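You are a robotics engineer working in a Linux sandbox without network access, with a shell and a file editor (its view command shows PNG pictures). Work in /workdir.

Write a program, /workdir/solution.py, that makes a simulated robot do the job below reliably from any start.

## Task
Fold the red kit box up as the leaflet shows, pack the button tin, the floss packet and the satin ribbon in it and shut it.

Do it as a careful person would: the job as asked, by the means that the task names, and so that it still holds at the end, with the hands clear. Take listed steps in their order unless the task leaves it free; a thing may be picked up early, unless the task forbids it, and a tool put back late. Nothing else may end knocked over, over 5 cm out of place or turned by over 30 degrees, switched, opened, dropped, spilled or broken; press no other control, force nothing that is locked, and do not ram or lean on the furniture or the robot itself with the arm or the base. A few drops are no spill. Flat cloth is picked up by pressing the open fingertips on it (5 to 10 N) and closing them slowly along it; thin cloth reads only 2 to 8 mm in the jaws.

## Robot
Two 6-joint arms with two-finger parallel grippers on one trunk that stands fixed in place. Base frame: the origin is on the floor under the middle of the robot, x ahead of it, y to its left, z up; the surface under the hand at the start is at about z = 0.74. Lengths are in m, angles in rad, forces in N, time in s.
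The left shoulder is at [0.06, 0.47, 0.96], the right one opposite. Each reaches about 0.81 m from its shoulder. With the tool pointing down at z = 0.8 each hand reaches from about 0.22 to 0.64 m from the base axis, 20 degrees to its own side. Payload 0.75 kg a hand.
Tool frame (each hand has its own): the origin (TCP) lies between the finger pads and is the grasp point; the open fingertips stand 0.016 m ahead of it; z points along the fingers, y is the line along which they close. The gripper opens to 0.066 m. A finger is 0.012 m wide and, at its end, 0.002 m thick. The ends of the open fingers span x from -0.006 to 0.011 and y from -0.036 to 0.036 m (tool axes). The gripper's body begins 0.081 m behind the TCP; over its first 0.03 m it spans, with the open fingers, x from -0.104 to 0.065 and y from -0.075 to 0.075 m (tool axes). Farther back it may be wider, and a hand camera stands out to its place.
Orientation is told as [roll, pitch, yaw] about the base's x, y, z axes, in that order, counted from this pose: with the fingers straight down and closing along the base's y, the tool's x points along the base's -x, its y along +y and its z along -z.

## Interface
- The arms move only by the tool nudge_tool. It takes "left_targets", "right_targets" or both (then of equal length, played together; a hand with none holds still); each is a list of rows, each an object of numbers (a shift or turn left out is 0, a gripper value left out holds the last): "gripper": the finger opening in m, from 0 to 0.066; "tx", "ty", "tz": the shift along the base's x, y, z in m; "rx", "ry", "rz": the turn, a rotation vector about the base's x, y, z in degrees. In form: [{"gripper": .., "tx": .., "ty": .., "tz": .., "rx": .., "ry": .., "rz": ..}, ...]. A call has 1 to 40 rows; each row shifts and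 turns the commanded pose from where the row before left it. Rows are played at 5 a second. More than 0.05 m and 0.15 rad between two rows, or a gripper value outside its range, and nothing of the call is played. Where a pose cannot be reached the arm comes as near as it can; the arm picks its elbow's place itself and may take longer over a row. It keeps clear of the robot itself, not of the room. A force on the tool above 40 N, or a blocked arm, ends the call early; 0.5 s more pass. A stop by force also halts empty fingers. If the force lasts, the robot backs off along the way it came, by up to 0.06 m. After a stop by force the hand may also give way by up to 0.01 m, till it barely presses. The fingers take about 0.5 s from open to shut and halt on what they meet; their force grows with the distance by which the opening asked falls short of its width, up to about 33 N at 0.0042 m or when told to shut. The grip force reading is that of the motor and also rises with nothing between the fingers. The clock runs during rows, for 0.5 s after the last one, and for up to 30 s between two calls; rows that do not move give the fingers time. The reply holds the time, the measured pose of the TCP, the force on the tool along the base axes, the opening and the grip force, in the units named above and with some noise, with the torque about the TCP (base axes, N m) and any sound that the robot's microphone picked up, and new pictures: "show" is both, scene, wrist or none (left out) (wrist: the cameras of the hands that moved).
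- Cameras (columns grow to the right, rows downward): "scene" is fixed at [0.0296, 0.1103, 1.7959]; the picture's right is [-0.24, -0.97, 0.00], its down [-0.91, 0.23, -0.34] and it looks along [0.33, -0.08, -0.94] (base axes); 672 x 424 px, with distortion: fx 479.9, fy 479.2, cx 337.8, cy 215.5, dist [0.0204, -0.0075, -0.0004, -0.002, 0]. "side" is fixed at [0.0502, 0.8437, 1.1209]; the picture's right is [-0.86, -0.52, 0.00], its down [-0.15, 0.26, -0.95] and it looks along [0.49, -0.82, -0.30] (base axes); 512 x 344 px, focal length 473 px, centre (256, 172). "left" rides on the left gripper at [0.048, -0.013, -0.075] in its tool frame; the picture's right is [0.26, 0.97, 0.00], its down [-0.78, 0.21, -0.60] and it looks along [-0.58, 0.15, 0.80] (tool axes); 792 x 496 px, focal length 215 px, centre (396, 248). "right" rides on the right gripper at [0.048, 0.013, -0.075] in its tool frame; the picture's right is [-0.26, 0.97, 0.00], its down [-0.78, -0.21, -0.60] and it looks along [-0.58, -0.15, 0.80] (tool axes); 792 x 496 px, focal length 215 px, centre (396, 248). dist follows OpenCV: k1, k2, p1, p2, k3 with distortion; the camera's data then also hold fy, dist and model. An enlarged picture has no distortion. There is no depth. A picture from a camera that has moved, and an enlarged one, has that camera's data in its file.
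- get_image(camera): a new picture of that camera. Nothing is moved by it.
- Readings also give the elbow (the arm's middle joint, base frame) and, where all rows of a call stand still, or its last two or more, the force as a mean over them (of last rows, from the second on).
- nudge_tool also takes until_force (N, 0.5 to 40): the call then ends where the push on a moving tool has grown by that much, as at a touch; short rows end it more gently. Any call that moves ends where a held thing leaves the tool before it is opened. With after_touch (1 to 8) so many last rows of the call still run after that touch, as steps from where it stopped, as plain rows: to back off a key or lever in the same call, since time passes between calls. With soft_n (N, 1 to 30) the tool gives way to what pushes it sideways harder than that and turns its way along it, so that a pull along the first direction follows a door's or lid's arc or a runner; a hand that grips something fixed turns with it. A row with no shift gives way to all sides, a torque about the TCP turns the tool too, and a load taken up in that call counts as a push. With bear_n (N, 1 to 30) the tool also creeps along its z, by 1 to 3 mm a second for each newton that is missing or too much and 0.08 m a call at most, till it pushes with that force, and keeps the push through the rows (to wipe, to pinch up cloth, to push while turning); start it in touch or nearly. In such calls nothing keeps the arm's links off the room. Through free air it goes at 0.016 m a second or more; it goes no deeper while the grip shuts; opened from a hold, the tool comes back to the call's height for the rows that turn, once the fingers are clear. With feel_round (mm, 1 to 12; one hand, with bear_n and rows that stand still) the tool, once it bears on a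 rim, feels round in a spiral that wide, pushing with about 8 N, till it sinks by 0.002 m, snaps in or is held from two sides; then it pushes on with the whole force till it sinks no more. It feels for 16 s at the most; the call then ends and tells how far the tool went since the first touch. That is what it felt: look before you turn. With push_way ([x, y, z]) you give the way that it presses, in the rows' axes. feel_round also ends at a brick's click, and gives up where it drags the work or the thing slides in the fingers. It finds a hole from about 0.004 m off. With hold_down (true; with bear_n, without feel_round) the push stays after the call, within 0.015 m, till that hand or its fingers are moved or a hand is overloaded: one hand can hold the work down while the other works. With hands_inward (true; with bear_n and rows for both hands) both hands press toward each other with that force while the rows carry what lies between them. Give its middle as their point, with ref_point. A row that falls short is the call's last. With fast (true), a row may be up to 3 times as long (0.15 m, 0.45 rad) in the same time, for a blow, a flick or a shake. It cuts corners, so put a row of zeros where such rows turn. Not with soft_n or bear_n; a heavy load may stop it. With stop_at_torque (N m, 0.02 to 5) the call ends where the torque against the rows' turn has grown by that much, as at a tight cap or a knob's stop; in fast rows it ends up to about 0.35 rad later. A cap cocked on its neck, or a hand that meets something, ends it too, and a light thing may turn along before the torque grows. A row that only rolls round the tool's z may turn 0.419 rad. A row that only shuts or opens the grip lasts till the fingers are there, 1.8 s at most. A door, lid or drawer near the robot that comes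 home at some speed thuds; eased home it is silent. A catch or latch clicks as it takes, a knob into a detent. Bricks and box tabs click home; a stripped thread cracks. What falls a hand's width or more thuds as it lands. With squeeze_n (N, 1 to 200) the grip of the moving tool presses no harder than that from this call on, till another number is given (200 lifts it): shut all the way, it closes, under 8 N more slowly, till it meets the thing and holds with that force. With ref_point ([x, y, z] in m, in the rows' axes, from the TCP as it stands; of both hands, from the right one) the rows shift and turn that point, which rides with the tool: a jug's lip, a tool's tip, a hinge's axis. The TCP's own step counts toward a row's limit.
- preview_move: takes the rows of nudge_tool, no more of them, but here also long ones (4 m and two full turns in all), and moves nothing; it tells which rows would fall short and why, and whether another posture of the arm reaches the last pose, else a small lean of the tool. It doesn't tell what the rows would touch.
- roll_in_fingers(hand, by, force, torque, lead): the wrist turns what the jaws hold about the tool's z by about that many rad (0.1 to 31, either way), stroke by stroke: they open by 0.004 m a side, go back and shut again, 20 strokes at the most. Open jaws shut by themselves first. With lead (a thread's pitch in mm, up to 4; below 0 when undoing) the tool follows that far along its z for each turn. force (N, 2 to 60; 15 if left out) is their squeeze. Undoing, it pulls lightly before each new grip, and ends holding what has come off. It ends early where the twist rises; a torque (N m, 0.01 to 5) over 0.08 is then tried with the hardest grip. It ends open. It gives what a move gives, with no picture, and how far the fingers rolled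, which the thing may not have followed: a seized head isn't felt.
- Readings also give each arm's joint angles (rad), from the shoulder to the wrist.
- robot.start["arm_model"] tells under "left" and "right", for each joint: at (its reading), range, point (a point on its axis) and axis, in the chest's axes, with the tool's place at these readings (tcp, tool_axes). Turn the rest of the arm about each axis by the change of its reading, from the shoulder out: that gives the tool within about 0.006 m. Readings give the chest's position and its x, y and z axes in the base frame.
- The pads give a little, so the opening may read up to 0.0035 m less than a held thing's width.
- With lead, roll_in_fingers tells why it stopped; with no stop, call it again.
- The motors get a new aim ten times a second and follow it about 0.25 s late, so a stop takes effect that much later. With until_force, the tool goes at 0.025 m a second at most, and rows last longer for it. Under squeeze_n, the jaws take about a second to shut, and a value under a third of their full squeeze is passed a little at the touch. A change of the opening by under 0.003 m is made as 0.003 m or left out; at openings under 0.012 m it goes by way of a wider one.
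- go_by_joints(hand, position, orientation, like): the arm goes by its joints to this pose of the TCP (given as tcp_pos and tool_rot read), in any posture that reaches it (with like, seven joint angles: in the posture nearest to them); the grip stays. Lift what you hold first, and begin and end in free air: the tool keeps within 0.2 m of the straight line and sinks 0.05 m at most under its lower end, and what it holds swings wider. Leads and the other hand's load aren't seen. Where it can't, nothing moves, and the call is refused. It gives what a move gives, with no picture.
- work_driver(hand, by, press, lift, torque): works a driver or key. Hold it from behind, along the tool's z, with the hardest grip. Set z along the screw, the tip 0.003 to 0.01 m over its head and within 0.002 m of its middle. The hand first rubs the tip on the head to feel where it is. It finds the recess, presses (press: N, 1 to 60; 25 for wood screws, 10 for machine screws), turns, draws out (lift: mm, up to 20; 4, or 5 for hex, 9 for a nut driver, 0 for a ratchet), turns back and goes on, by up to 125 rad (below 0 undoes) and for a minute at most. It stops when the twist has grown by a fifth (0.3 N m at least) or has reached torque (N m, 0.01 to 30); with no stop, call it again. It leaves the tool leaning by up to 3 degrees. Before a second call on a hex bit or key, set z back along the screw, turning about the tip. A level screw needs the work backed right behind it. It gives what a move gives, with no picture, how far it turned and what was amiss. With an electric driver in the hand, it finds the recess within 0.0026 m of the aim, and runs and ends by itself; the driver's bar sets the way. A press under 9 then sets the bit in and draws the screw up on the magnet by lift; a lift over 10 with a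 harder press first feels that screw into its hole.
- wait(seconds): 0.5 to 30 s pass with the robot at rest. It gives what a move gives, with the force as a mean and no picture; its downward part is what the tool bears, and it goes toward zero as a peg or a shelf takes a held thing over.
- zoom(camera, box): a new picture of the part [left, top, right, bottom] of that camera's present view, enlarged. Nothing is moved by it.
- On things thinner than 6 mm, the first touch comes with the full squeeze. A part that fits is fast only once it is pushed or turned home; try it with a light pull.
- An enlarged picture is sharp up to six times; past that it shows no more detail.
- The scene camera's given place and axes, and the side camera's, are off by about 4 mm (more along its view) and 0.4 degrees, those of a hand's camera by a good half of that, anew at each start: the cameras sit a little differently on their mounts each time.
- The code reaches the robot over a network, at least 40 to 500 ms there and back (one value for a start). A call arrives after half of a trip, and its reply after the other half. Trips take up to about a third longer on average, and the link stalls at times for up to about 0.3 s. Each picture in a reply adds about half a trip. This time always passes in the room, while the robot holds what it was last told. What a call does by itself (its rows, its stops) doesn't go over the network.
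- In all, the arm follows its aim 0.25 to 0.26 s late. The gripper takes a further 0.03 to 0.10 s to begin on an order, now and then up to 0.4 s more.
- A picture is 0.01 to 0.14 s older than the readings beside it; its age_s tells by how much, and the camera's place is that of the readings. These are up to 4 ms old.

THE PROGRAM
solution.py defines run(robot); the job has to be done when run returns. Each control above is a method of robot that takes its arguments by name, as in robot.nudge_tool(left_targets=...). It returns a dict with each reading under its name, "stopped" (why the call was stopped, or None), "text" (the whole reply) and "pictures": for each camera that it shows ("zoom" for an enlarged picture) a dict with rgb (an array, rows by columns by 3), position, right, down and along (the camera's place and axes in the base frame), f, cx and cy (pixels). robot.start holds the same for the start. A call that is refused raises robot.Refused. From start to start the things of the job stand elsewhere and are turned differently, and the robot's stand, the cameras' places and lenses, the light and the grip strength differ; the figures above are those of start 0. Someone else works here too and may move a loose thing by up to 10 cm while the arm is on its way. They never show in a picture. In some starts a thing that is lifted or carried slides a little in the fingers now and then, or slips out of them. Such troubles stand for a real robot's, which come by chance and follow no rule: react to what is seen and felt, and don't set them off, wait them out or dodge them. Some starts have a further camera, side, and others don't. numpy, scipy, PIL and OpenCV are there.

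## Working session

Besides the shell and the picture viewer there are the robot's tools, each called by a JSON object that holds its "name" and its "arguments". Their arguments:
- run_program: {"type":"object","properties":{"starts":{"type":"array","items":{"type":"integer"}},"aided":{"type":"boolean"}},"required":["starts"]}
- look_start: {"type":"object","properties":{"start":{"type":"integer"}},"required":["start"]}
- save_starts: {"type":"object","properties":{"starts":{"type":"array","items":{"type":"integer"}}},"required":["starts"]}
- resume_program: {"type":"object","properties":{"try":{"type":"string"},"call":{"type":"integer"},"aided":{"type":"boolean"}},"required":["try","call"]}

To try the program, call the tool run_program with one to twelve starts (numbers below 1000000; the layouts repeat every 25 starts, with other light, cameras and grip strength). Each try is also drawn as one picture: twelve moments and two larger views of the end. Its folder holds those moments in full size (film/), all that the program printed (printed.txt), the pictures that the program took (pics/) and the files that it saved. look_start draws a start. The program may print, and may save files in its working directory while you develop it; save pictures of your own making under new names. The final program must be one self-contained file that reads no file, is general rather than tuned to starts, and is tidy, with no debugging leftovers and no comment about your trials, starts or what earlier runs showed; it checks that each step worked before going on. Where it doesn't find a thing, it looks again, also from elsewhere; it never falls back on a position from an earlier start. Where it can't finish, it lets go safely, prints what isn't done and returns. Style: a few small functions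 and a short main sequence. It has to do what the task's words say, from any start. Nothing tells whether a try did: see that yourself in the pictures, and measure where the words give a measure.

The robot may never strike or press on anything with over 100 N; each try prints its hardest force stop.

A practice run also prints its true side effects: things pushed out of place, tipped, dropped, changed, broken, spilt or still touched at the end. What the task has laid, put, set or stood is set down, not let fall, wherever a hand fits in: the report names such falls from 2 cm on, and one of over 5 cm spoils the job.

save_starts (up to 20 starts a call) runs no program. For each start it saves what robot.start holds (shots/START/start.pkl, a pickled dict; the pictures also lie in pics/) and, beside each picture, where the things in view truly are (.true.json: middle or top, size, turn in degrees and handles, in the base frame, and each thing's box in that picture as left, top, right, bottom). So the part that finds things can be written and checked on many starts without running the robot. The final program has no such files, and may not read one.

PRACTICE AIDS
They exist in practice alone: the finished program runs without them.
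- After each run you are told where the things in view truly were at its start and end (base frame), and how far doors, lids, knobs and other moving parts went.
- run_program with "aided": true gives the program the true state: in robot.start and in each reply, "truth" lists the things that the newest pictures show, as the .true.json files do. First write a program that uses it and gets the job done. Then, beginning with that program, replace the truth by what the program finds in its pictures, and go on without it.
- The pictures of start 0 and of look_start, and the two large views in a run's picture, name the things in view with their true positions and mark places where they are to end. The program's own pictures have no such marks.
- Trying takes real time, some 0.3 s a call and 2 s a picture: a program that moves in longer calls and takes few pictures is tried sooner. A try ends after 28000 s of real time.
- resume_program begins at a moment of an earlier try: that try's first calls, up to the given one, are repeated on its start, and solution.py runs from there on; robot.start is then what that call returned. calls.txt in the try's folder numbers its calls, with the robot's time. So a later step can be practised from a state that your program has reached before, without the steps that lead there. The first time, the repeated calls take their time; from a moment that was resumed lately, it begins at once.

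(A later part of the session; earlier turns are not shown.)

```bash
cd /workdir; cat src/c_box.py src/d_vision.py src/e_job.py src/f_fold.py
```

```text
# ----------------------------------------------------------------- the box
# Box axes: x toward the far side, y toward the front wall, z up, origin in the
# middle of the base. With the lid on the left, that frame is a mirror image.

CARD = 1.6


def mirrored(outline):
    return [(-x, y) for x, y in reversed(outline)]


def both_halves(outline):
    return outline + mirrored(outline)


def box_panels():
    """name: (parent, direction away from the crease, place of the crease, flat outline)"""
    panels = {
        "base": (None, Y, 0, both_halves([(81, -84.6), (81, 84.6)])),
        "front": ("base", Y, 84.6, both_halves([(81.7, 84.6), (81.7, 136.6)])),
        "rim": ("front", Y, 136.6, both_halves([(78.5, 136.6), (78.5, 141.5)])),
        "inner": ("rim", Y, 141.5, both_halves([(78.5, 141.5), (75.4, 191.5), (62.4, 191.5),
                                                (59.8, 193.6), (29, 193.6), (26.5, 191.5)])),
        "back": ("base", -Y, 84.6, both_halves([(80.8, -136.4), (80.8, -84.6)])),
        "lid": ("back", -Y, 136.4, both_halves([(77.6, -298.5), (77.6, -136.4)])),
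        "flap": ("lid", -Y, 298.5, both_halves([(61.3, -343.3), (73.5, -298.5)])),
    }
    side = [(81, -82.2), (133, -82.2), (133, 82.2), (81, 82.2)]
    front_ear = [(131.3, 82.2), (131.3, 122.5), (121, 141.8), (83.4, 141.8), (83.4, 82.2)]
    back_ear = [(83.5, -82.2), (83.5, -138.9), (121.4, -138.9), (131.3, -119.5), (131.3, -82.2)]
    wing = [(77.6, -294.3), (122.3, -276.3), (122.3, -190.7), (113.3, -173.2), (104, -158.9),
            (95, -149.2), (85.5, -143), (77.6, -141.5)]
    for end, out, shape in (("far", X, list), ("near", -X, mirrored)):
        panels[end + " side"] = ("base", out, 81, shape(side))
        panels[end + " front ear"] = (end + " side", Y, 82.2, shape(front_ear))
        panels[end + " back ear"] = (end + " side", -Y, 82.2, shape(back_ear))
        panels[end + " wing"] = ("lid", out, 77.6, shape(wing))
    return panels


PANELS = box_panels()
SLOT = [(26.3, 78), (26.3, 82), (63.3, 82), (63.3, 78)]
SLOTS = [SLOT, mirrored(SLOT)]


class Box:
    """Where the box lies, and how far each crease is folded."""

    def __init__(self, frame, angles=None):
        self.frame = frame
        self.angles = dict(angles or dict.fromkeys(PANELS, 0.0))

    def folded(self, angles):
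        return Box(self.frame, {**self.angles, **angles})

    def panel(self, name):
        """The transform from the flat blank to where this panel is now."""
        parent, out, crease, _ = PANELS[name]
        if parent is None:
            return self.frame
        return self.panel(parent) @ turn(np.cross(out, Z), self.angles[name], out * crease)

    def spot(self, name, along, out, above=0.0):
        """A place on a panel: along its crease, out from it, and above its inner face's plane."""
        _, direction, crease, _ = PANELS[name]
        sideways = abs(np.cross(direction, Z))
        return carry(self.panel(name), sideways * along + direction * (crease + out) + Z * above)

    def way(self, direction, name="base"):
        return self.panel(name)[:3, :3] @ direction

    def axes(self, lean, bulge):
        """Tool axes with the wrist leaning by so many degrees toward the box's x and y."""
        return tool_axes(self.way([*np.tan(np.radians(lean)), 1]), self.way(bulge))


def lying_at(x, y, yaw, hand_side):
    """Frame of a box whose front wall faces the left (+1) or the right (-1) arm."""
    return pose((x, y, TABLE + CARD / 2), about_z(np.radians(yaw)) @ np.diag([1, hand_side, 1]))


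# ------------------------------------------------------------------ vision

class View:
    """A picture with its camera."""

    def __init__(self, picture):
        self.rgb = picture["rgb"]
        U, _, V = np.linalg.svd(np.array([picture["right"], picture["down"], picture["along"]]).T)
        self.camera = pose(1000 * np.array(picture["position"]), U @ V)
        self.focal = np.array([picture["f"], picture.get("fy", picture["f"])])
        self.centre = np.array([picture["cx"], picture["cy"]]) - 0.5
        self.dist = picture.get("dist", [0] * 5)
        self.log = np.log(cv2.GaussianBlur(self.rgb.astype("f"), (0, 0), 0.7) + 6)
        self.redness = self.log @ np.float32([1, -1.5, 0.5])

    def project(self, points, camera=None):
        p = carry(inv(self.camera if camera is None else camera), points)
        x, y = np.moveaxis(p[..., :2] / np.maximum(p[..., 2:], 1), -1, 0)
        k1, k2, p1, p2, k3 = self.dist
        r = np.minimum(x * x + y * y, 2)
        s = 1 + r * (k1 + r * (k2 + r * k3))
        bent = [x * s + 2 * p1 * x * y + p2 * (r + 2 * x * x), y * s + p1 * (r + 2 * y * y) + 2 * p2 * x * y]
        return np.stack(bent, -1) * self.focal + self.centre

    def shows(self, pixels):
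        return np.all((pixels > 1) & (pixels < np.array(self.rgb.shape[1::-1]) - 2), axis=-1)


def sample(image, pixels):
    return cv2.remap(image, pixels.astype("f"), None, cv2.INTER_LINEAR, borderMode=cv2.BORDER_REPLICATE)


def outline_samples(spacing=3.0):
    """Points along all panels' edges: the panel's number, the point, the outward normal."""
    found = []
    for number, (name, (_, _, _, outline)) in enumerate(PANELS.items()):
        for corners, sign in [(outline, 1)] + [(slot[::-1], -1) for slot in SLOTS if name == "base"]:
            corners = np.c_[corners, np.zeros(len(corners))]
            for a, b in zip(corners, np.roll(corners, -1, 0)):
                count = int(norm(b - a) / spacing)
                normal = sign * np.cross(unit(b - a), Z)
                found += [(number, a + (b - a) * (k + 0.5) / count, normal) for k in range(count)]
    return [np.array(column) for column in zip(*found)]


def blank_map():
    """The flat blank at two pixels a millimetre: each panel's number, and -1 beside it."""
    chart = np.full((1600, 1600), -1, np.int16)
    shapes = [(panel[3], number) for number, panel in enumerate(PANELS.values())] + [(s, -1) for s in SLOTS]
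    for corners, number in shapes:
        cv2.fillPoly(chart, [np.int32(np.round(2 * np.array(corners) + 800))], number)
    return chart


EDGE_PANEL, EDGE_POINT, EDGE_NORMAL = outline_samples()
BLANK = blank_map()


def first_hit(frames, eye, points):
    """The panel that each ray from the eye through a point meets first (-1: none), and how far off."""
    panel, depth = np.full(len(points), -1), np.full(len(points), np.inf)
    for number, frame in enumerate(inv(frames)):
        start, ray = carry(frame, eye), (points - eye) @ frame[:3, :3].T
        t = -start[2] / (ray[:, 2] + 1e-9)
        column, row = np.clip(2 * (start + t[:, None] * ray)[:, :2] + 800.5, 0, 1599).astype(int).T
        hit = (BLANK[row, column] == number) & (t > 0) & (t < depth)
        panel[hit], depth[hit] = number, t[hit]
    return panel, depth


def panel_frames(box):
    return np.array([box.panel(name) for name in PANELS])


def placed(frames, points, which=slice(None)):
    T = frames[EDGE_PANEL[which]]
    return np.einsum("nij,nj->ni", T[:, :3, :3], points) + T[:, :3, 3]


def visible_edges(view, camera, box):
    """The edge samples that should show: indices, flat points, pixels, normals, card behind them."""
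    frames, eye = panel_frames(box), camera[:3, 3]
    middle, faces = placed(frames, EDGE_POINT), frames[EDGE_PANEL, :3, 2]
    facing = np.sum(faces * (eye - middle), axis=1) / norm(eye - middle, axis=1)
    flat = EDGE_POINT + np.sign(facing)[:, None] * Z * CARD / 2
    pixels = view.project(placed(frames, flat), camera)
    along = view.project(placed(frames, flat + np.cross(Z, EDGE_NORMAL)), camera) - pixels
    outward = view.project(placed(frames, flat + EDGE_NORMAL), camera) - pixels
    normals = along[:, ::-1] * [1, -1] / (norm(along, axis=1)[:, None] + 1e-9)
    normals *= np.sign(np.sum(normals * outward, axis=1))[:, None]
    hidden = first_hit(frames, eye, placed(frames, EDGE_POINT - EDGE_NORMAL))[1] < 0.995
    behind = first_hit(frames, eye, placed(frames, EDGE_POINT + 3 * EDGE_NORMAL))[0]
    alike = (behind >= 0) & (abs(np.sum(faces * frames[behind, :3, 2], axis=1)) > 0.9)
    ahead = carry(inv(camera), middle)[:, 2] > 20
    which = np.flatnonzero(ahead & view.shows(pixels) & ~hidden & ~alike & (abs(facing) > 0.08))
    return which, flat[which], pixels[which], normals[which], behind[which] >= 0


def edge_offsets(view, pixels, normals, on_card, reach):
    """How far along each normal the picture has the card's edge; NaN where it has none."""
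    steps = np.arange(-reach - 2, reach + 2.1, 0.5)
    line = pixels[:, None] + steps[None, :, None] * normals[:, None]
    red, light, inside = sample(view.redness, line), sample(view.log[..., 0], line), view.shows(line)
    card = inside & (red > 0.45)
    lit = inside & (light > np.log(70))
    border = card[:, :-8] & lit[:, :-8] & lit[:, 8:] & (red[:, :-8] - red[:, 8:] > 0.3)
    fold = card[:, :-8] & card[:, 8:] & (abs(light[:, :-8] - light[:, 8:]) > 0.08)
    slope = np.where(on_card[:, None], fold * abs(light[:, 3:-5] - light[:, 5:-3]),
                     border * (red[:, 3:-5] - red[:, 5:-3]))
    steps, index = steps[4:-4], np.arange(len(pixels))
    best = np.argmax(slope * np.exp(-0.5 * (steps / reach) ** 2), axis=1)
    around = np.arange(-2, 3)
    weight = np.maximum(slope[index[:, None], np.clip(best[:, None] + around, 0, len(steps) - 1)], 0) ** 2
    offsets = steps[best] + 0.5 * weight @ around / (weight.sum(axis=1) + 1e-9)
    return np.where(slope[index, best] > 0.03, offsets, np.nan)


def fit_edges(view, model, sigma, reaches=(40, 28, 18, 12, 8, 5, 3, 3)):
    """Fit model(x) -> (camera, box) to the picture. Returns x, its spread, and the samples that match."""
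    sigma = np.array(sigma, float)
    x, spread, matched = 0 * sigma, sigma, np.array([], int)
    for reach in reaches:
        which, flat, pixels, normals, on_card = visible_edges(view, *model(x))
        if len(which) < 10:
            break
        offsets = edge_offsets(view, pixels, normals, on_card, reach)
        ok = ~np.isnan(offsets)
        slopes = []
        for nudge in 0.01 * np.eye(len(x)):
            camera, box = model(x + nudge)
            moved = view.project(placed(panel_frames(box), flat[ok], which[ok]), camera) - pixels[ok]
            slopes.append(np.sum(moved * normals[ok], axis=1) / 0.01)
        J, step, scale = np.array(slopes).T, 0 * x, max(0.8, reach / 5)
        for _ in range(8):
            error = offsets[ok] - J @ step
            weight = np.where(on_card[ok], 0.1, 0.25) / (scale ** 2 + error ** 2)
            covariance = inv(J.T @ (weight[:, None] * J) + np.diag(sigma ** -2))
            step = covariance @ (J.T @ (weight * offsets[ok]) - x / sigma ** 2)
        x, spread, matched = x + step, np.sqrt(np.diag(covariance)), which[ok][abs(error) < 1.5]
    return x, spread, matched


def camera_from_blank(view, box):
    """The camera's pose as the flat blank shows it, or None if too little of it is seen."""
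    pivot = view.camera @ pose(90 * Z)

    def model(x):
        return pivot @ twist(x) @ pose(-90 * Z), box

    x, spread, matched = fit_edges(view, model, [15, 15, 15, 4, 4, 4])
    return model(x)[0] if len(matched) > 100 and spread[:3].max() < 1.5 else None


# The table as seen from above: rows run along x and columns along y.
MAP_STEP = 2.5
MAP_X, MAP_Y = np.arange(0, 900, MAP_STEP), np.arange(-750, 750, MAP_STEP)
MAP = np.stack(np.meshgrid(MAP_X, MAP_Y, indexing="ij"), -1)


def from_above(view, height=0.0):
    """The picture's log colours laid on a level plane; zero where it shows nothing."""
    points = np.dstack([MAP, np.full(MAP.shape[:2], TABLE + height)])
    pixels = view.project(points)
    seen = view.shows(pixels) & (carry(inv(view.camera), points)[..., 2] > 20)
    return sample(view.log, pixels) * seen[..., None]


def find_blank(view):
    """The flat blank in a picture of the whole table, or None."""
    colours = from_above(view, CARD)
    red = colours @ [1, -1.5, 0.5] > 0.55
    votes = np.where(red, 1.0, -1.0 * (colours[..., 0] > np.log(80))).astype("f")
    shape = cv2.resize((BLANK >= 0).astype("f"), (320, 320), interpolation=cv2.INTER_AREA)
    votes = cv2.copyMakeBorder(votes, 160, 160, 160, 160, cv2.BORDER_CONSTANT)
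    trials = []
    for side in (1, -1):
        for yaw in np.arange(-90, 90, 2.0):
            template = cv2.warpAffine(shape.T[:, ::side], cv2.getRotationMatrix2D((159.5, 159.5), yaw, 1), (320, 320))
            _, score, _, (column, row) = cv2.minMaxLoc(cv2.matchTemplate(votes, template, cv2.TM_CCORR))
            trials.append((score / shape.sum(), row * MAP_STEP, MAP_Y[0] + column * MAP_STEP, yaw, side))
    score, *place = max(trials)
    return Box(lying_at(*place)) if score > 0.4 else None


# ------------------------------------------------- looking and calibrating

class Job:
    """The robot's two arms and what is known of the box."""

    def __init__(self, robot):
        self.robot = robot
        self.arms = [Arm(robot, "left"), Arm(robot, "right")]
        self.box = None
        self.spring = 22.0

    @property
    def side(self):
        """+1 if the box's front wall faces the left arm, -1 if it faces the right one."""
        return round(np.linalg.det(self.box.frame))

    @property
    def front(self):
        return self.arms[self.side < 0]

    @property
    def rear(self):
        return self.arms[self.side > 0]

    def picture(self, camera):
        return View(self.robot.get_image(camera=camera)["pictures"][camera])

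    def view(self, arm):
        view = self.picture(arm.name)
        view.camera = true_camera(arm, arm.joints, view.camera, arm.zero, arm.mount)
        return view


def true_camera(arm, joints, told, zero, mount):
    return arm.forward(joints + zero) @ mount @ inv(arm.forward(joints)) @ told


def shifted(box, x):
    """The box moved on the table by x, y and a turn."""
    return Box(pose([x[0], x[1], 0]) @ turn(Z, x[2], box.frame[:3, 3]) @ box.frame, box.angles)


def park(arm):
    arm.fly(pose((270, 470 * arm.side, TABLE + 240), tool_axes(Z - 0.2 * X, X)), OPEN, height=200)


def adjust(job, shots):
    """Find the joints' zeros, the cameras' mounts and the blank's place that explain all shots."""
    box, arm_sigma = job.box, [0.01, 0.006, 0.006, 0.035, 0.035, 0.035, 2.5, 2.5, 2.5, 0.3, 0.3, 0.3]
    sigma, probe = np.r_[arm_sigma, arm_sigma, 30, 30, 5], [0, 0, 130]

    def misfit(x):
        errors = []
        for arm, joints, told, from_box in shots:
            own = x[:12] if arm.side > 0 else x[12:24]
            held = true_camera(arm, joints, told, own[:6], twist(own[6:]))
            seen = shifted(box, x[24:]).frame @ from_box
            errors += [*(carry(held, probe) - carry(seen, probe)) / 0.4, *rotation_between(seen, held) / 0.12]
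        return np.r_[errors, x / sigma]

    fit = least_squares(misfit, 0 * sigma, x_scale=sigma)
    for arm, own in zip(job.arms, fit.x[:24].reshape(2, 12)):
        arm.zero, arm.mount = own[:6], twist(own[6:])
    job.box = shifted(box, fit.x[24:])
    return abs(fit.fun[:-len(sigma)]).max()


def calibrate(job):
    """Look at the flat blank from several sides, to learn where the hands truly are."""
    shots = []
    for arm in job.arms:
        flip = np.array([1, arm.side, 1])
        for place, back, bulge in [((410, 150), (-0.2, 0.1, 1), X), ((400, 80), (-0.45, 0.3, 1), -Y),
                                   ((400, 140), (0.2, -0.1, 1), -X - Y), ((420, 110), (-0.3, -0.25, 1), X - Y),
                                   ((420, 70), (0.1, 0.5, 1), X + Y)]:
            R = tool_axes(back * flip, bulge * flip)
            arm.fly(pose((*place, TABLE + 120) * flip, R), OPEN)
            view = job.picture(arm.name)
            told = view.camera
            view.camera = true_camera(arm, arm.joints, told, arm.zero, arm.mount)
            camera = camera_from_blank(view, job.box)
            if camera is not None:
                shots.append((arm, arm.joints, told, inv(job.box.frame) @ camera))
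                adjust(job, shots)
        park(arm)


def look(job, arm, *creases):
    pass



# ----------------------------------------------------------------- folding

def end_of(job, arm):
    """Mirrors box coordinates so that y points to this arm's end of the box."""
    return np.array([1, 1 if arm is job.front else -1, 1])


def survey(job, arm, *creases):
    """Look at the box from above, from this arm's end of it."""
    end = end_of(job, arm)
    R = job.box.axes((-5, 28) * end[:2], Y * end)
    arm.fly(pose(carry(job.box.frame, (0, 120, 110) * end), R))
    look(job, arm, *creases)


def let_up(arm):
    if arm.load.any():
        arm.send(arm.bear(0 * Z) + arm.move(raised(arm.goal, 20)))


def slide(job, x, y):
    """Slide the box to a place, with a fingertip of each hand on it."""
    target = lying_at(x, y * job.side, 0, job.side)
    spots = np.array([[0, 40, CARD / 2], [0, -190, CARD / 2]])
    starts, ends = carry(job.box.frame, spots), carry(target, spots * 1.01)
    seconds, plans = norm(ends - starts, axis=1).max() / 60, {}
    for arm, start, end in zip((job.front, job.rear), starts, ends):
        let_up(arm)
        for lean in (0.35, 0.6, 0.85):
            R = tool_axes(Z + lean * (arm.side * Y - 0.3 * X), X + arm.side * Y)
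            T = pose(start - fingertip(R, SHUT, toward=[-Z]), R)
            if arm.reaches(T, raised(T, 90), pose(end - start) @ T):
                break
        arm.fly(raised(T, 15), SHUT)
        plans[arm] = (arm.move(T, seconds=0.4) + arm.bear(-8 * Z) + arm.bear(4 * unit(end - start) - 8 * Z)
                      + arm.move(pose(end - start) @ T, speed=200, seconds=seconds))
    play(plans)
    play({arm: arm.bear(0 * Z) + arm.move(raised(arm.goal, 70), speed=100) for arm in plans})
    job.box.frame = target
    survey(job, job.front)


def hold(job, arm, y, brace=np.zeros(3)):
    """Hold the base down with the shut fingers, braced against a push."""
    end = end_of(job, arm)
    R = job.box.axes((0, 28) * end[:2], Y * end)
    T = pose(carry(job.box.frame, (0, y, CARD / 2)) - fingertip(R, SHUT, toward=[-Z]), R)
    let_up(arm)
    arm.fly(raised(T, 15), SHUT)
    arm.send(arm.move(T) + arm.bear(brace - 25 * Z))


def lift_edge(arm, box, name, along, length, R, push):
    """Push a fingertip against a flat panel's edge and swing it up, so that the panel stays ajar."""
    flat = box.folded({name: 0})
    outward, force = flat.way(PANELS[name][1]), flat.way(push)
    tip = fingertip(R, OPEN, outward, [-Z, -outward])

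    def at(out, angle=0, above=0):
        return pose(flat.folded({name: angle}).spot(name, along, out, above - CARD / 2) - tip, R)

    arm.fly(at(length + 6, above=12), OPEN)
    rows = arm.move(at(length + 6)) + arm.bear(-6 * (Z + outward)) + arm.move(at(length - 2), speed=15)
    arm.send(rows + arm.bear(force - 6 * Z - 2 * outward) + 2 * [STILL] + arm.bear(force) + 2 * [STILL])
    rows = []
    for angle in np.arange(3, 55, 6):
        arm.load = flat.folded({name: angle}).way(push, name)
        rows += arm.step(arm.solve(at(length - 2, angle)))
    arm.send(rows + 2 * [STILL] + arm.bear(0 * Z) + arm.move(at(length + 14, 45), at(length + 14, 10)))
    box.angles[name] = 28


def touching(box, name, along, out, R, opening, finger=None, depth=0):
    """The pose in which a fingertip touches a panel's outer face."""
    tip = fingertip(R, opening, finger, [box.way(Z, name)], depth)
    return pose(box.spot(name, along, out, -CARD / 2) - tip, R)


def sweep(box, name, angles, *contact):
    """Fingertip poses that follow a panel through these angles."""
    steps = [np.linspace(a, b, 2 + int(abs(b - a) / 10)) for a, b in zip(angles, angles[1:])]
    return [touching(box.folded({name: a}), name, *contact) for a in np.concatenate(steps)]


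def fold_side(job, end):
    arm, name, out = job.front, end + " side", X if end == "far" else -X
    R, outward = job.box.axes((12 * out[0], 22), Y), job.box.way(out)
    push = -10 * out - 3.5 * Y
    hold(job, job.rear, -40, job.box.way(-0.5 * push))
    look(job, arm)
    lift_edge(arm, job.box, name, 10, 52, R, push)
    look(job, arm, name)
    contact = (10, 41, R, OPEN, outward)
    arm.go(*sweep(job.box, name, (10, 90 + job.spring, 65), *contact))
    job.box.angles[name] = 90
    survey(job, arm, name)


def fold_ear(job, arm, name):
    end, along = end_of(job, arm), 119 if name.startswith("far") else -119
    R = job.box.axes((0, 22) * end[:2], Y * end)
    path = sweep(job.box, name, (job.box.angles[name] - 25, 86 + job.spring, 60), along, 42, R, SHUT, None, 12)
    arm.fly(path[0], SHUT)
    arm.go(*path)
    job.box.angles[name] = 86
    survey(job, arm, name)


def fold_front(job):
    arm, R = job.front, job.box.axes((0, 18), X)
    hold(job, job.rear, -55, job.box.way(5 * Y))
    look(job, arm)
    lift_edge(arm, job.box, "inner", 0, 50, R, -10 * Y)
    look(job, arm, "inner")
    outward = job.box.way(Y)
    R = job.box.axes((0, 30), X)
    bent = job.box.folded({"inner": 12})
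    path = sweep(bent, "front", (0, 92), 0, 0, R, OPEN, outward)
    path = [touching(bent.folded({"front": a}), "inner", 0, 34, R, OPEN, outward) for a in range(0, 93, 7)]
    arm.go(*path)
    look(job, arm, "front")
    R = job.box.axes((0, 5), X)
    upright = job.box.folded({"front": 90})
    path = [touching(upright.folded({"rim": a / 2, "inner": a / 2}), "inner", 0, 36, R, OPEN, outward) for a in range(30, 136, 7)]
    arm.go(*path)
    look(job, arm, "rim")
    arm.go(raised(arm.goal, 60))
    survey(job, arm, "front", "rim", "inner")
```

```bash
cd /workdir; cat dev/harness.py dev/mk.py dev/check.py dev/p.sh dev/mont.py; cat /tmp/w/s1.py; cat dev/s8.py
```

```text
# ======================= DEV HARNESS =======================
import pickle, traceback, base64, inspect
np.set_printoptions(precision=1, suppress=True, linewidth=220)
def short_name(n, side):
    n = n[12:]; r, l = ('near', 'far') if side > 0 else ('far', 'near')
    n = n.replace('right', r).replace('left', l).replace('lid wing', 'wing')
    return {'front wall': 'front', 'wall top': 'rim', 'inner wall': 'inner', 'back wall': 'back', 'lid flap': 'flap'}.get(n, n)
class Proxy:
    def __init__(s, robot): s.r = robot; s.start = robot.start; s.Refused = robot.Refused; s.n = 0; s.truth = robot.start.get('truth'); s.last = robot.start; s.snaps = {}; s.looks = []; s.calls = []
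    def __getattr__(s, name):
        def f(**kw):
            r = getattr(s.r, name)(**kw); s.n += 1
            if r.get('pictures'): s.truth = r.get('truth')
            if 'clock' in r: s.last = r
            s.calls.append((s.n, name, kw, {k: v for k, v in r.items() if k != 'pictures'}))
            t = r['text']; k = t.lower().find('sound')
            if k >= 0 or r['stopped']: print(f'  #{s.n} !!', r['stopped'], t[k:k+100].split('\n')[0] if k >= 0 else '')
            return r
        return f
def true_box(job):
    side = job.side; T = job.robot.truth or []; ang = dict(job.box.angles); piv = {}; c = None
    for t in T:
        if t['name'] == 'red kit box': c = t
        elif 'now' in t and t['name'].startswith('red kit box'):
            n = short_name(t['name'], side)
            if n in PANELS: ang[n] = t['now']; piv[n] = 1000 * np.array(t['pivot'])
            else: print('   other', t)
    G = getattr(job, 'G', np.eye(4)); b0 = Box(inv(G) @ job.box.frame, ang)
    def f(x):
        b = shifted(b0, x); e = [x * 1e-3]
        if c: e.append(b.frame[:2, 3] - 1000 * np.array(c['centre'][:2]))
        for n, p in piv.items():
            e.append(np.cross(p - b.spot(n, 0, 0), b.way(np.cross(PANELS[n][1], Z), n)) * (1 if PANELS[n][0] == 'base' or abs(ang[PANELS[n][0]]) < 2 else 0.3))
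        return np.concatenate(e)
    return Box(G @ shifted(b0, least_squares(f, np.zeros(3)).x).frame, ang), c, set(piv)
def brief(b): return f"({b.frame[0,3]:.1f},{b.frame[1,3]:.1f},{np.degrees(np.arctan2(b.frame[1,0],b.frame[0,0])):.1f}) " + ' '.join(f"{''.join(w[0] for w in n.split()) if ' ' in n else n}={a:.0f}" for n, a in b.angles.items() if abs(a) > 0.5)
def tell(job, camera='scene'):
    job.picture(camera); b, c, _ = true_box(job); print(f'  #{job.robot.n} TRUE', brief(b), c and c['tilt'] or ''); return b
def scene_zoom(job):
    v = View(job.robot.start['pictures']['scene']) if not hasattr(job, 'scene') else job.scene
    job.robot.get_image(camera='scene')
def truth_look(job, arm, *creases):
    belief = (job.box.frame, dict(job.box.angles))
    v = job.view(arm); b, c, seen = true_box(job); job.box = b; z = scene_zoom(job); b, c, seen2 = true_box(job); seen |= seen2
    job.robot.looks.append(dict(n=job.robot.n, arm=arm.name, camera=v.camera, creases=creases, belief=belief, true=(b.frame, b.angles), seen=seen))
    print(f'  #{job.robot.n} TRUE', brief(b), c and c['tilt'] or ''); job.box = b
_play = play; VERB = [1]
def play(plans, **o):
    try: _play(plans, **o)
    finally:
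      for self in plans:
        r = self.robot.last; e = self.tool[:3, 3] - self.goal[:3, 3]
        st = [s.function for s in inspect.stack(0)[1:6] if s.function not in ('send', 'go')]
        if VERB[0]: print(f"#{self.robot.n} t={r['clock']:.0f} {self.name[0]} {st[0]}<{st[1]} err{e} rot{rotation_between(self.goal, self.tool)} F{np.array(r[self.name+'_wrist_force'])} w={self.opening:.1f}")
def snap(job, name):
    st = {k: v for k, v in job.__dict__.items() if k not in ('robot', 'arms', 'box')}
    job.robot.snaps[name] = (job.robot.n, pickle.dumps((st, [{k: v for k, v in a.__dict__.items() if k != 'robot'} for a in job.arms], job.box.frame, job.box.angles)))
    print(f'== snap {name} at call {job.robot.n}')
def restore(job, n, blob):
    st, arms, frame, angles = pickle.loads(base64.b64decode(blob)); job.__dict__.update(st); job.box = Box(frame, angles); job.robot.n = n
    for a, d in zip(job.arms, arms): a.__dict__.update(d)
def begin(job):
    VERB[0] = 0
    for a in job.arms: park(a)
    job.box = find_blank(job.picture('scene'))
    calibrate(job); print('cal', brief(job.box)); b = tell(job); job.G = job.box.frame @ inv(b.frame)
    snap(job, 'cal'); VERB[0] = 1
def tip_in_box(job, arm, finger=None):
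    T = arm.tool; return carry(inv(job.box.frame), T[:3, 3] + fingertip(T[:3, :3], arm.opening, finger, [-Z])) + [0, 0, CARD / 2]
def force(job, arm): return inv(job.box.frame)[:3, :3] @ job.robot.last[arm.name + '_wrist_force']
def zoom_at(job, arm, p, size=70):
    v = job.view(arm); u = v.project(p)
    job.robot.zoom(camera=arm.name, box=[int(max(0, u[0]-size)), int(max(0, u[1]-size*.63)), int(min(791, u[0]+size)), int(min(495, u[1]+size*.63))])
def run(robot):
    robot = Proxy(robot); job = Job(robot)
    try:
        if RESUME: restore(job, *RESUME)
        script(job)
    except Exception: print(traceback.format_exc())
    pickle.dump((robot.snaps, robot.looks, robot.calls), open('dev.pkl', 'wb'))
    print('\n' * 3000)
"""mk.py script.py [try snapname]: build solution.py for a dev run"""
import sys,glob,pickle,base64
s=''.join(open(f).read() for f in sorted(glob.glob('/workdir/src/[a-y]_*.py')))+open('/workdir/dev/harness.py').read()
res=None
if len(sys.argv)>2:
    d=glob.glob(f'/workdir/runs/{sys.argv[2]}*')[0]; n,blob=pickle.load(open(d+'/dev.pkl','rb'))[0][sys.argv[3]]; res=(n,base64.b64encode(blob).decode()); print('resume',d.split('/')[-1],'call',n)
s+=f'RESUME = {res!r}\n'+open(sys.argv[1]).read().replace('#COMMON',open('/workdir/dev/common.py').read())
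compile(s,'solution.py','exec'); open('/workdir/solution.py','w').write(s)
"""offline kinematic + clearance check: python3 check.py side script"""
import sys,glob,pickle,inspect
from scipy.spatial import cKDTree
for f in sorted(glob.glob('/workdir/src/[a-y]_*.py')): exec(compile(open(f).read(),f,'exec'))
np.set_printoptions(precision=2, suppress=True, linewidth=200)
def boxpts(x,y,z,st=7):
    g=[np.linspace(a,b,2+int(abs(b-a)/st)) for a,b in (x,y,z)]; P=np.stack(np.meshgrid(*g),-1).reshape(-1,3)
    m=np.zeros(len(P),bool)
    for k,(a,b) in enumerate((x,y,z)): m|=(P[:,k]==a)|(P[:,k]==b)
    return P[m]
def finger(w,s):
    P=[]
    for d in np.r_[0:30:3,30:92:6]:
        k=min(d,65); P.append(boxpts((-3.5-.404*k,7.5+.25*k),(w/2-.35+.105*min(d,50),w/2+1.15+.445*min(d,58)),(16-d,16-d),5)*[1,s,1])
    return np.concatenate(P)
def body(side): return np.concatenate([boxpts((-18,18),(-75,75),(-100,-75)),boxpts((36,62),(-13*side-12,-13*side+12),(-88,-62)),boxpts((-115,-60),(-25,25),(-140,-85)),boxpts((-60,-18),(-20,20),(-110,-90)),boxpts((-25,25),(-40,40),(-225,-100),10)])
BODY={s:body(s) for s in (1,-1)}; FING={}
def cloud(arm,q,w):
    T=arm.forward(q); w=round(w)
    if w not in FING: FING[w]=np.r_[finger(w,1),finger(w,-1)]
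    wr=T[:3,3]-T[:3,2]*200; F=about_z(q[0])@about_y(q[1]+q[2])
    fore=boxpts((-25,25),(-35,35),(-300,0),14)@F.T+wr
    return carry(T,FING[w]),np.r_[carry(T,BODY[arm.side]),fore]
def panelpts(box):
    r,c=np.nonzero(BLANK[::8,::8]>=0); n=BLANK[::8,::8][r,c]; P=np.c_[c*4-400,r*4-400,0*r]; F=panel_frames(box)[n]
    return np.einsum('nij,nj->ni',F[:,:3,:3],P)+F[:,:3,3],n
NAMES=list(PANELS); CLOCK=[0]
_rows=Arm.rows
_step=Arm.step
def rows(self,path,speeds,seconds=0):
    self.log=getattr(self,'log',[])+list(path[::3])+[path[-1]]; return _rows(self,path,speeds,seconds)
def step(self,q):
    if inspect.stack(0)[1].function not in ('<genexpr>','bear'): self.log=getattr(self,'log',[])+[q]
    return _step(self,q)
Arm.step=step
def play(plans,**o):
    for a,r in plans.items(): send(a,r)
def send(self,rows,**o):
    CLOCK[0]+=len(rows)*.2+.9; self.joints=self.planned
    w0=self.opening
    for r in rows:
        if 'gripper' in r: self.opening=max(1000*r['gripper'],HELD[0] if len(rows)==2 else 0)
    log=getattr(self,'log',[]); self.log=[]
    if not log or QUIET[0]: return
    other=[a for a in JOB.arms if a is not self][0]; tree=cKDTree(np.concatenate(cloud(other,other.planned,other.opening)))
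    bp,bn=panelpts(JOB.box); up=bp[:,2]>TABLE+5; bp,bn=np.r_[bp[up],[[0,0,0]]],np.r_[bn[up],0]; bt=cKDTree(bp)
    m=dict(table=999,hand=999,leaf=999,slab=999); hitb=(999,''); hitf=(999,'')
    for k,q in enumerate(log):
        f,b=cloud(self,q,self.opening if k>len(log)/4 else w0); a=np.r_[f,b]
        m['table']=min(m['table'],b[:,2].min()-TABLE); m['hand']=min(m['hand'],tree.query(a[::2],distance_upper_bound=120)[0].min())
        l=a[(a[:,2]<TABLE+270)&(a[:,1]>-200)&(a[:,1]<450)]
        if len(l): m['leaf']=min(m['leaf'],(605+0.36*(l[:,2]-TABLE)-l[:,0]).min())
        m['slab']=min(m['slab'],np.hypot(np.maximum(a[:,0]-175,0),np.maximum(a[:,2]-835,0)).min())
        d,i=bt.query(b,distance_upper_bound=60); j=d.argmin()
        if d[j]<hitb[0]: hitb=(d[j],NAMES[bn[i[j]]])
        d,i=bt.query(f,distance_upper_bound=60); j=d.argmin()
        if d[j]<hitf[0]: hitf=(d[j],NAMES[bn[i[j]]])
    Q=np.array(log); st=[s.function for s in inspect.stack()[1:5] if s.function not in ('<module>','main','play')]
    print(f"{'<'.join(st)[:38]:38s} {'F' if self is JOB.front else 'L'} n{len(rows):2d} q2<{Q[:,1].max():.2f} q4 {abs(Q[:,3]).max():.1f} q5 {Q[:,4].min():.2f}..{Q[:,4].max():.2f} q6 {abs(Q[:,5]).max():.1f} |",' '.join(f'{k} {v:.0f}' for k,v in m.items() if v<60),'|',*(f'{t} {h[1]} {h[0]:.0f}' for t,h in (('body',hitb),('fing',hitf)) if h[0]<25))
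Arm.rows=rows; Arm.send=send; QUIET=[False]; HELD=[1.0]
class R: start=pickle.load(open('/workdir/shots/0/start.pkl','rb'))
JOB=job=Job(R); SIDE=int(sys.argv[1]); job.box=Box(lying_at(440,40*SIDE,0,SIDE))
def look(*a,**k): pass
exec(open(sys.argv[2]).read()); print('clock',round(CLOCK[0]))
#!/bin/bash
# p.sh NNN [width]: printed output of a run
for d in /workdir/runs/$1_*; do echo "== $(basename $d)"; grep -v '^ *$' $d/printed.txt | grep -v '^    \|^  File\|was stopped\|were stopped' | sed 's/(the readings are.*//' | cut -c1-${2:-230}; done
import sys, numpy as np
from PIL import Image, ImageDraw
# usage: mont.py out cols scale files...
out, cols, sc = sys.argv[1], int(sys.argv[2]), float(sys.argv[3]); fs = sys.argv[4:]
ims = [Image.open(f).convert('RGB') for f in fs]
ims = [i.resize((int(i.width*sc), int(i.height*sc)), Image.LANCZOS) for i in ims]
w, h = max(i.width for i in ims), max(i.height for i in ims)
M = Image.new('RGB', (w*cols, h*((len(ims)+cols-1)//cols)))
for k, (i, f) in enumerate(zip(ims, fs)):
    ImageDraw.Draw(i).text((3, 3), f.split('/')[-1], fill=(255, 255, 0))
    M.paste(i, (w*(k % cols), h*(k//cols)))
M.save(out)
QUIET[0]=True
for a in job.arms: park(a)
QUIET[0]=False
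slide(job,447,0); fold_side(job,'near'); slide(job,380,35); fold_side(job,'far')
hold(job,job.rear,-55); fold_ear(job,job.front,'far front ear'); fold_ear(job,job.front,'near front ear')
fold_front(job)
#COMMON
def hold2(job, x, y, load):
    arm, box = job.rear, job.box
    R = box.axes((-8, -28), X); T = pose(carry(box.frame, (x, y, CARD / 2)) - fingertip(R, SHUT, toward=-Z), R)
    if arm.load.any(): arm.send(arm.bear(0 * Z))
    arm.fly(raised(T, 15), SHUT, height=40); arm.send(arm.move(T) + arm.bear(load))
    print('hold', force(job, arm), arm.tool[:3, 3] - arm.goal[:3, 3])
def trial(job, name, lean, N, P, mu=0.9, top=17, along=10, over=2):
    arm, box = job.front, job.box; out = box.way(PANELS[name][1]); s = PANELS[name][1][0]
    R = box.axes((s * lean[0], lean[1]), Y); off = fingertip(R, OPEN, out, -Z)
    at = lambda r, a, h=0: pose(box.folded({name: a}).spot(name, along, r, h - CARD / 2) - off, R)
    o = []
    def note():
        p = tip_in_box(job, arm, out); x = s * p[0] - 81
        o.append(f"r{np.hypot(x, p[2]):.1f} z{p[2]:.1f} y{p[1]-along:.0f} F{force(job, arm)[[0,2]]*[s,1]}|")
    if not arm.reaches(at(60, 0, 12), at(50, top)): print(name, lean, 'unreachable'); return
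    arm.fly(at(59, 0, 12), OPEN, height=20)
    arm.send(arm.move(at(59, 0, 0.5)) + arm.bear(-N * (Z + mu * out)) + arm.move(at(52 - over, 0, 0.5), speed=15)); note()
    arm.send(arm.bear(-N * Z - (P + 2) * out)); note()
    arm.send(arm.bear(-P * out)); note()
    arm.send(arm.move(*[at(52 - over, a, 0.5) for a in np.linspace(0, top, 4)[1:]], speed=40)); note()
    job.picture(arm.name); b = true_box(job)[0]
    print(name[0], lean, 'N', N, 'P', P, '|', *o, '=>', round(b.angles[name]), 'moved', carry(inv(box.frame), b.spot(name, along, 0))[:2] - [81 * s, along], 'q', arm.joints[3:5])
    arm.send(arm.bear(0 * Z) + arm.move(at(70, 15)))
    job.picture(arm.name); job.box = true_box(job)[0]; a = job.box.angles[name]; job.box.angles[name] = 0
    if a > 1.0:
        print('rest', a); T = pose(job.box.spot(name, along, 40) - fingertip(R, OPEN, out, -Z), R); arm.fly(raised(T, 15), height=30); arm.go(T); arm.go(raised(T, 20))
def script(job):
    VERB[0] = 0
    for k, a in enumerate([((10, 20), 6, 8), ((10, 20), 6, 12), ((20, 0), 6, 8), ((20, 0), 6, 12), ((10, 0), 6, 10), ((15, 10), 10, 10), ((15, -10), 6, 10), ((25, -15), 6, 10)]):
        if k % 2 == 0: hold2(job, 0, 0, -25 * Z - 5 * X)
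        try: trial(job, 'near side', *a)
        except Trouble as e: print(e); job.front.go(raised(job.front.goal, 30))
```

```bash
cd /workdir; ls start0/pics runs/019_start6 runs/017_start0/pics | head -80; ls /tmp/w | head -50; cat shots/0/pics/000_scene.true.json 2>/dev/null | head -c 5000 || ls shots/0
```

```text
runs/017_start0/pics:
000_left.json
000_left.png
000_right.json
000_right.png
000_scene.json
000_scene.png
000_side.json
000_side.png
004_scene.json
004_scene.png
006_left.json
006_left.png
009_left.json
009_left.png
011_left.json
011_left.png
014_left.json
014_left.png
016_left.json
016_left.png
021_right.json
021_right.png
023_right.json
023_right.png
026_right.json
026_right.png
029_right.json
029_right.png
032_right.json
032_right.png
034_scene.json
034_scene.png
041_left.json
041_left.png
047_left.json
047_left.png
059_left.json
059_left.png
061_left.json
061_left.png
066_left.json
066_left.png
069_left.json
069_left.png
074_left.json
074_left.png
076_left.json
076_left.png
081_left.json
081_left.png
083_left.json
083_left.png
088_left.json
088_left.png
090_left.json
090_left.png

runs/019_start6:
calls.txt
dev.pkl
film
film.png
pics
printed.txt
solution.py

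start0/pics:
000_left.json
000_left.png
000_right.json
000_right.png
000_scene.json
000_scene.png
000_side.json
000_side.png
base.py
cal1.py
cal2.py
cal3.py
cal4.py
cal5.py
cal6.py
cal7.py
cal8.py
pnp.pkl
reach.py
s1.py
stiff.py
stiff2.py
t1.py
t2.py
top.py
{"time_s": 0.0, "things": [{"name": "red kit box", "centre": [0.405, 0.036, 0.741], "size": [0.162, 0.169, 0.002], "yaw": 175.0, "tilt": 0, "foot_top_z": [0.74, 0.742], "box": [294, 179, 375, 254]}, {"name": "button tin", "centre": [0.358, 0.318, 0.749], "size": [0.07, 0.042, 0.018], "yaw": 24.0, "tilt": 0, "foot_top_z": [0.74, 0.758], "box": [200, 244, 233, 279]}, {"name": "red kit box inside", "top": [0.405, 0.035, 0.742], "size": [0.136, 0.136], "yaw": 175.0}, {"name": "floss packet", "centre": [0.544, 0.387, 0.749], "size": [0.085, 0.036, 0.018], "yaw": -134.0, "tilt": 0, "foot_top_z": [0.74, 0.758], "box": [155, 183, 195, 210]}, {"name": "satin ribbon", "centre": [0.414, -0.467, 0.749], "size": [0.05, 0.05, 0.018], "yaw": -1.0, "tilt": 0, "foot_top_z": [0.74, 0.758], "box": [523, 161, 546, 174]}, {"name": "red kit box inner wall", "centre": [0.42, 0.202, 0.741], "handles": [[0.421, 0.22, 0.741]], "moves": "turns", "axis": [1.0, -0.09, 0.0], "pivot": [0.418, 0.177, 0.741], "now": -0.0, "shut_open": [90.0, 0.0], "box": [249, 193, 277, 259]}, {"name": "red kit box wall top", "centre": [0.417, 0.174, 0.741], "moves": "turns", "axis": [1.0, -0.09, 0.0], "pivot": [0.417, 0.172, 0.741], "now": -0.0, "shut_open": [90.0, 0.0], "box": [270, 193, 280, 256]}, {"name": "red kit box front wall", "centre": [0.415, 0.146, 0.741], "moves": "turns", "axis": [1.0, -0.09, 0.0], "pivot": [0.413, 0.12, 0.741], "now": -0.0, "shut_open": [90.0, 0.0], "box": [272, 189, 303, 257]}, {"name": "red kit box left front ear", "centre": [0.521,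 0.138, 0.741], "handles": [[0.513, 0.161, 0.741]], "moves": "turns", "axis": [1.0, -0.09, 0.0], "pivot": [0.52, 0.108, 0.741], "now": -0.0, "shut_open": [90.0, 0.0], "box": [267, 170, 294, 192]}, {"name": "red kit box right back ear", "centre": [0.289, -0.064, 0.741], "handles": [[0.292, -0.086, 0.741]], "moves": "turns", "axis": [-1.0, 0.09, 0.0], "pivot": [0.291, -0.037, 0.741], "now": 0.0, "shut_open": [90.0, 0.0], "box": [375, 240, 402, 264]}, {"name": "red kit box back wall", "centre": [0.396, -0.074, 0.741], "moves": "turns", "axis": [-1.0, 0.09, 0.0], "pivot": [0.398, -0.048, 0.741], "now": -0.0, "shut_open": [90.0, 0.0], "box": [363, 176, 398, 242]}, {"name": "red kit box right lid wing", "centre": [0.288, -0.176, 0.741], "handles": [[0.271, -0.187, 0.741]], "moves": "turns", "axis": [0.09, 1.0, 0.0], "pivot": [0.309, -0.175, 0.741], "now": 0.0, "shut_open": [90.0, 0.0], "box": [400, 227, 464, 252]}, {"name": "red kit box lid", "centre": [0.386, -0.181, 0.741], "moves": "turns", "axis": [-1.0, 0.09, 0.0], "pivot": [0.393, -0.1, 0.741], "now": 0.0, "shut_open": [90.0, 0.0], "box": [385, 166, 466, 238]}, {"name": "red kit box right front ear", "centre": [0.309, 0.156, 0.741], "handles": [[0.315, 0.179, 0.741]], "moves": "turns", "axis": [1.0, -0.09, 0.0], "pivot": [0.305, 0.127, 0.741], "now": -0.0, "shut_open": [90.0, 0.0], "box": [277, 255, 307, 278]}, {"name": "red kit box right side", "centre": [0.299, 0.045, 0.741], "moves": "turns", "axis": [0.09, 1.0, 0.0], "pivot": [0.325, 0.043, 0.741], "now": -0.0, "shut_open": [90.0, 0.0], "box": [303, 242, 379, 276]}, {"name": "red kit box left lid wing", "centre": [0.484, -0.193, 0.741], "handles": [[0.499, -0.207, 0.741]], "moves": "turns", "axis": [-0.09, -1.0, 0.0], "pivot": [0.464, -0.188, 0.741], "now": 0.0, "shut_open":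 [90.0, 0.0], "box": [387, 158, 442, 176]}]}
```

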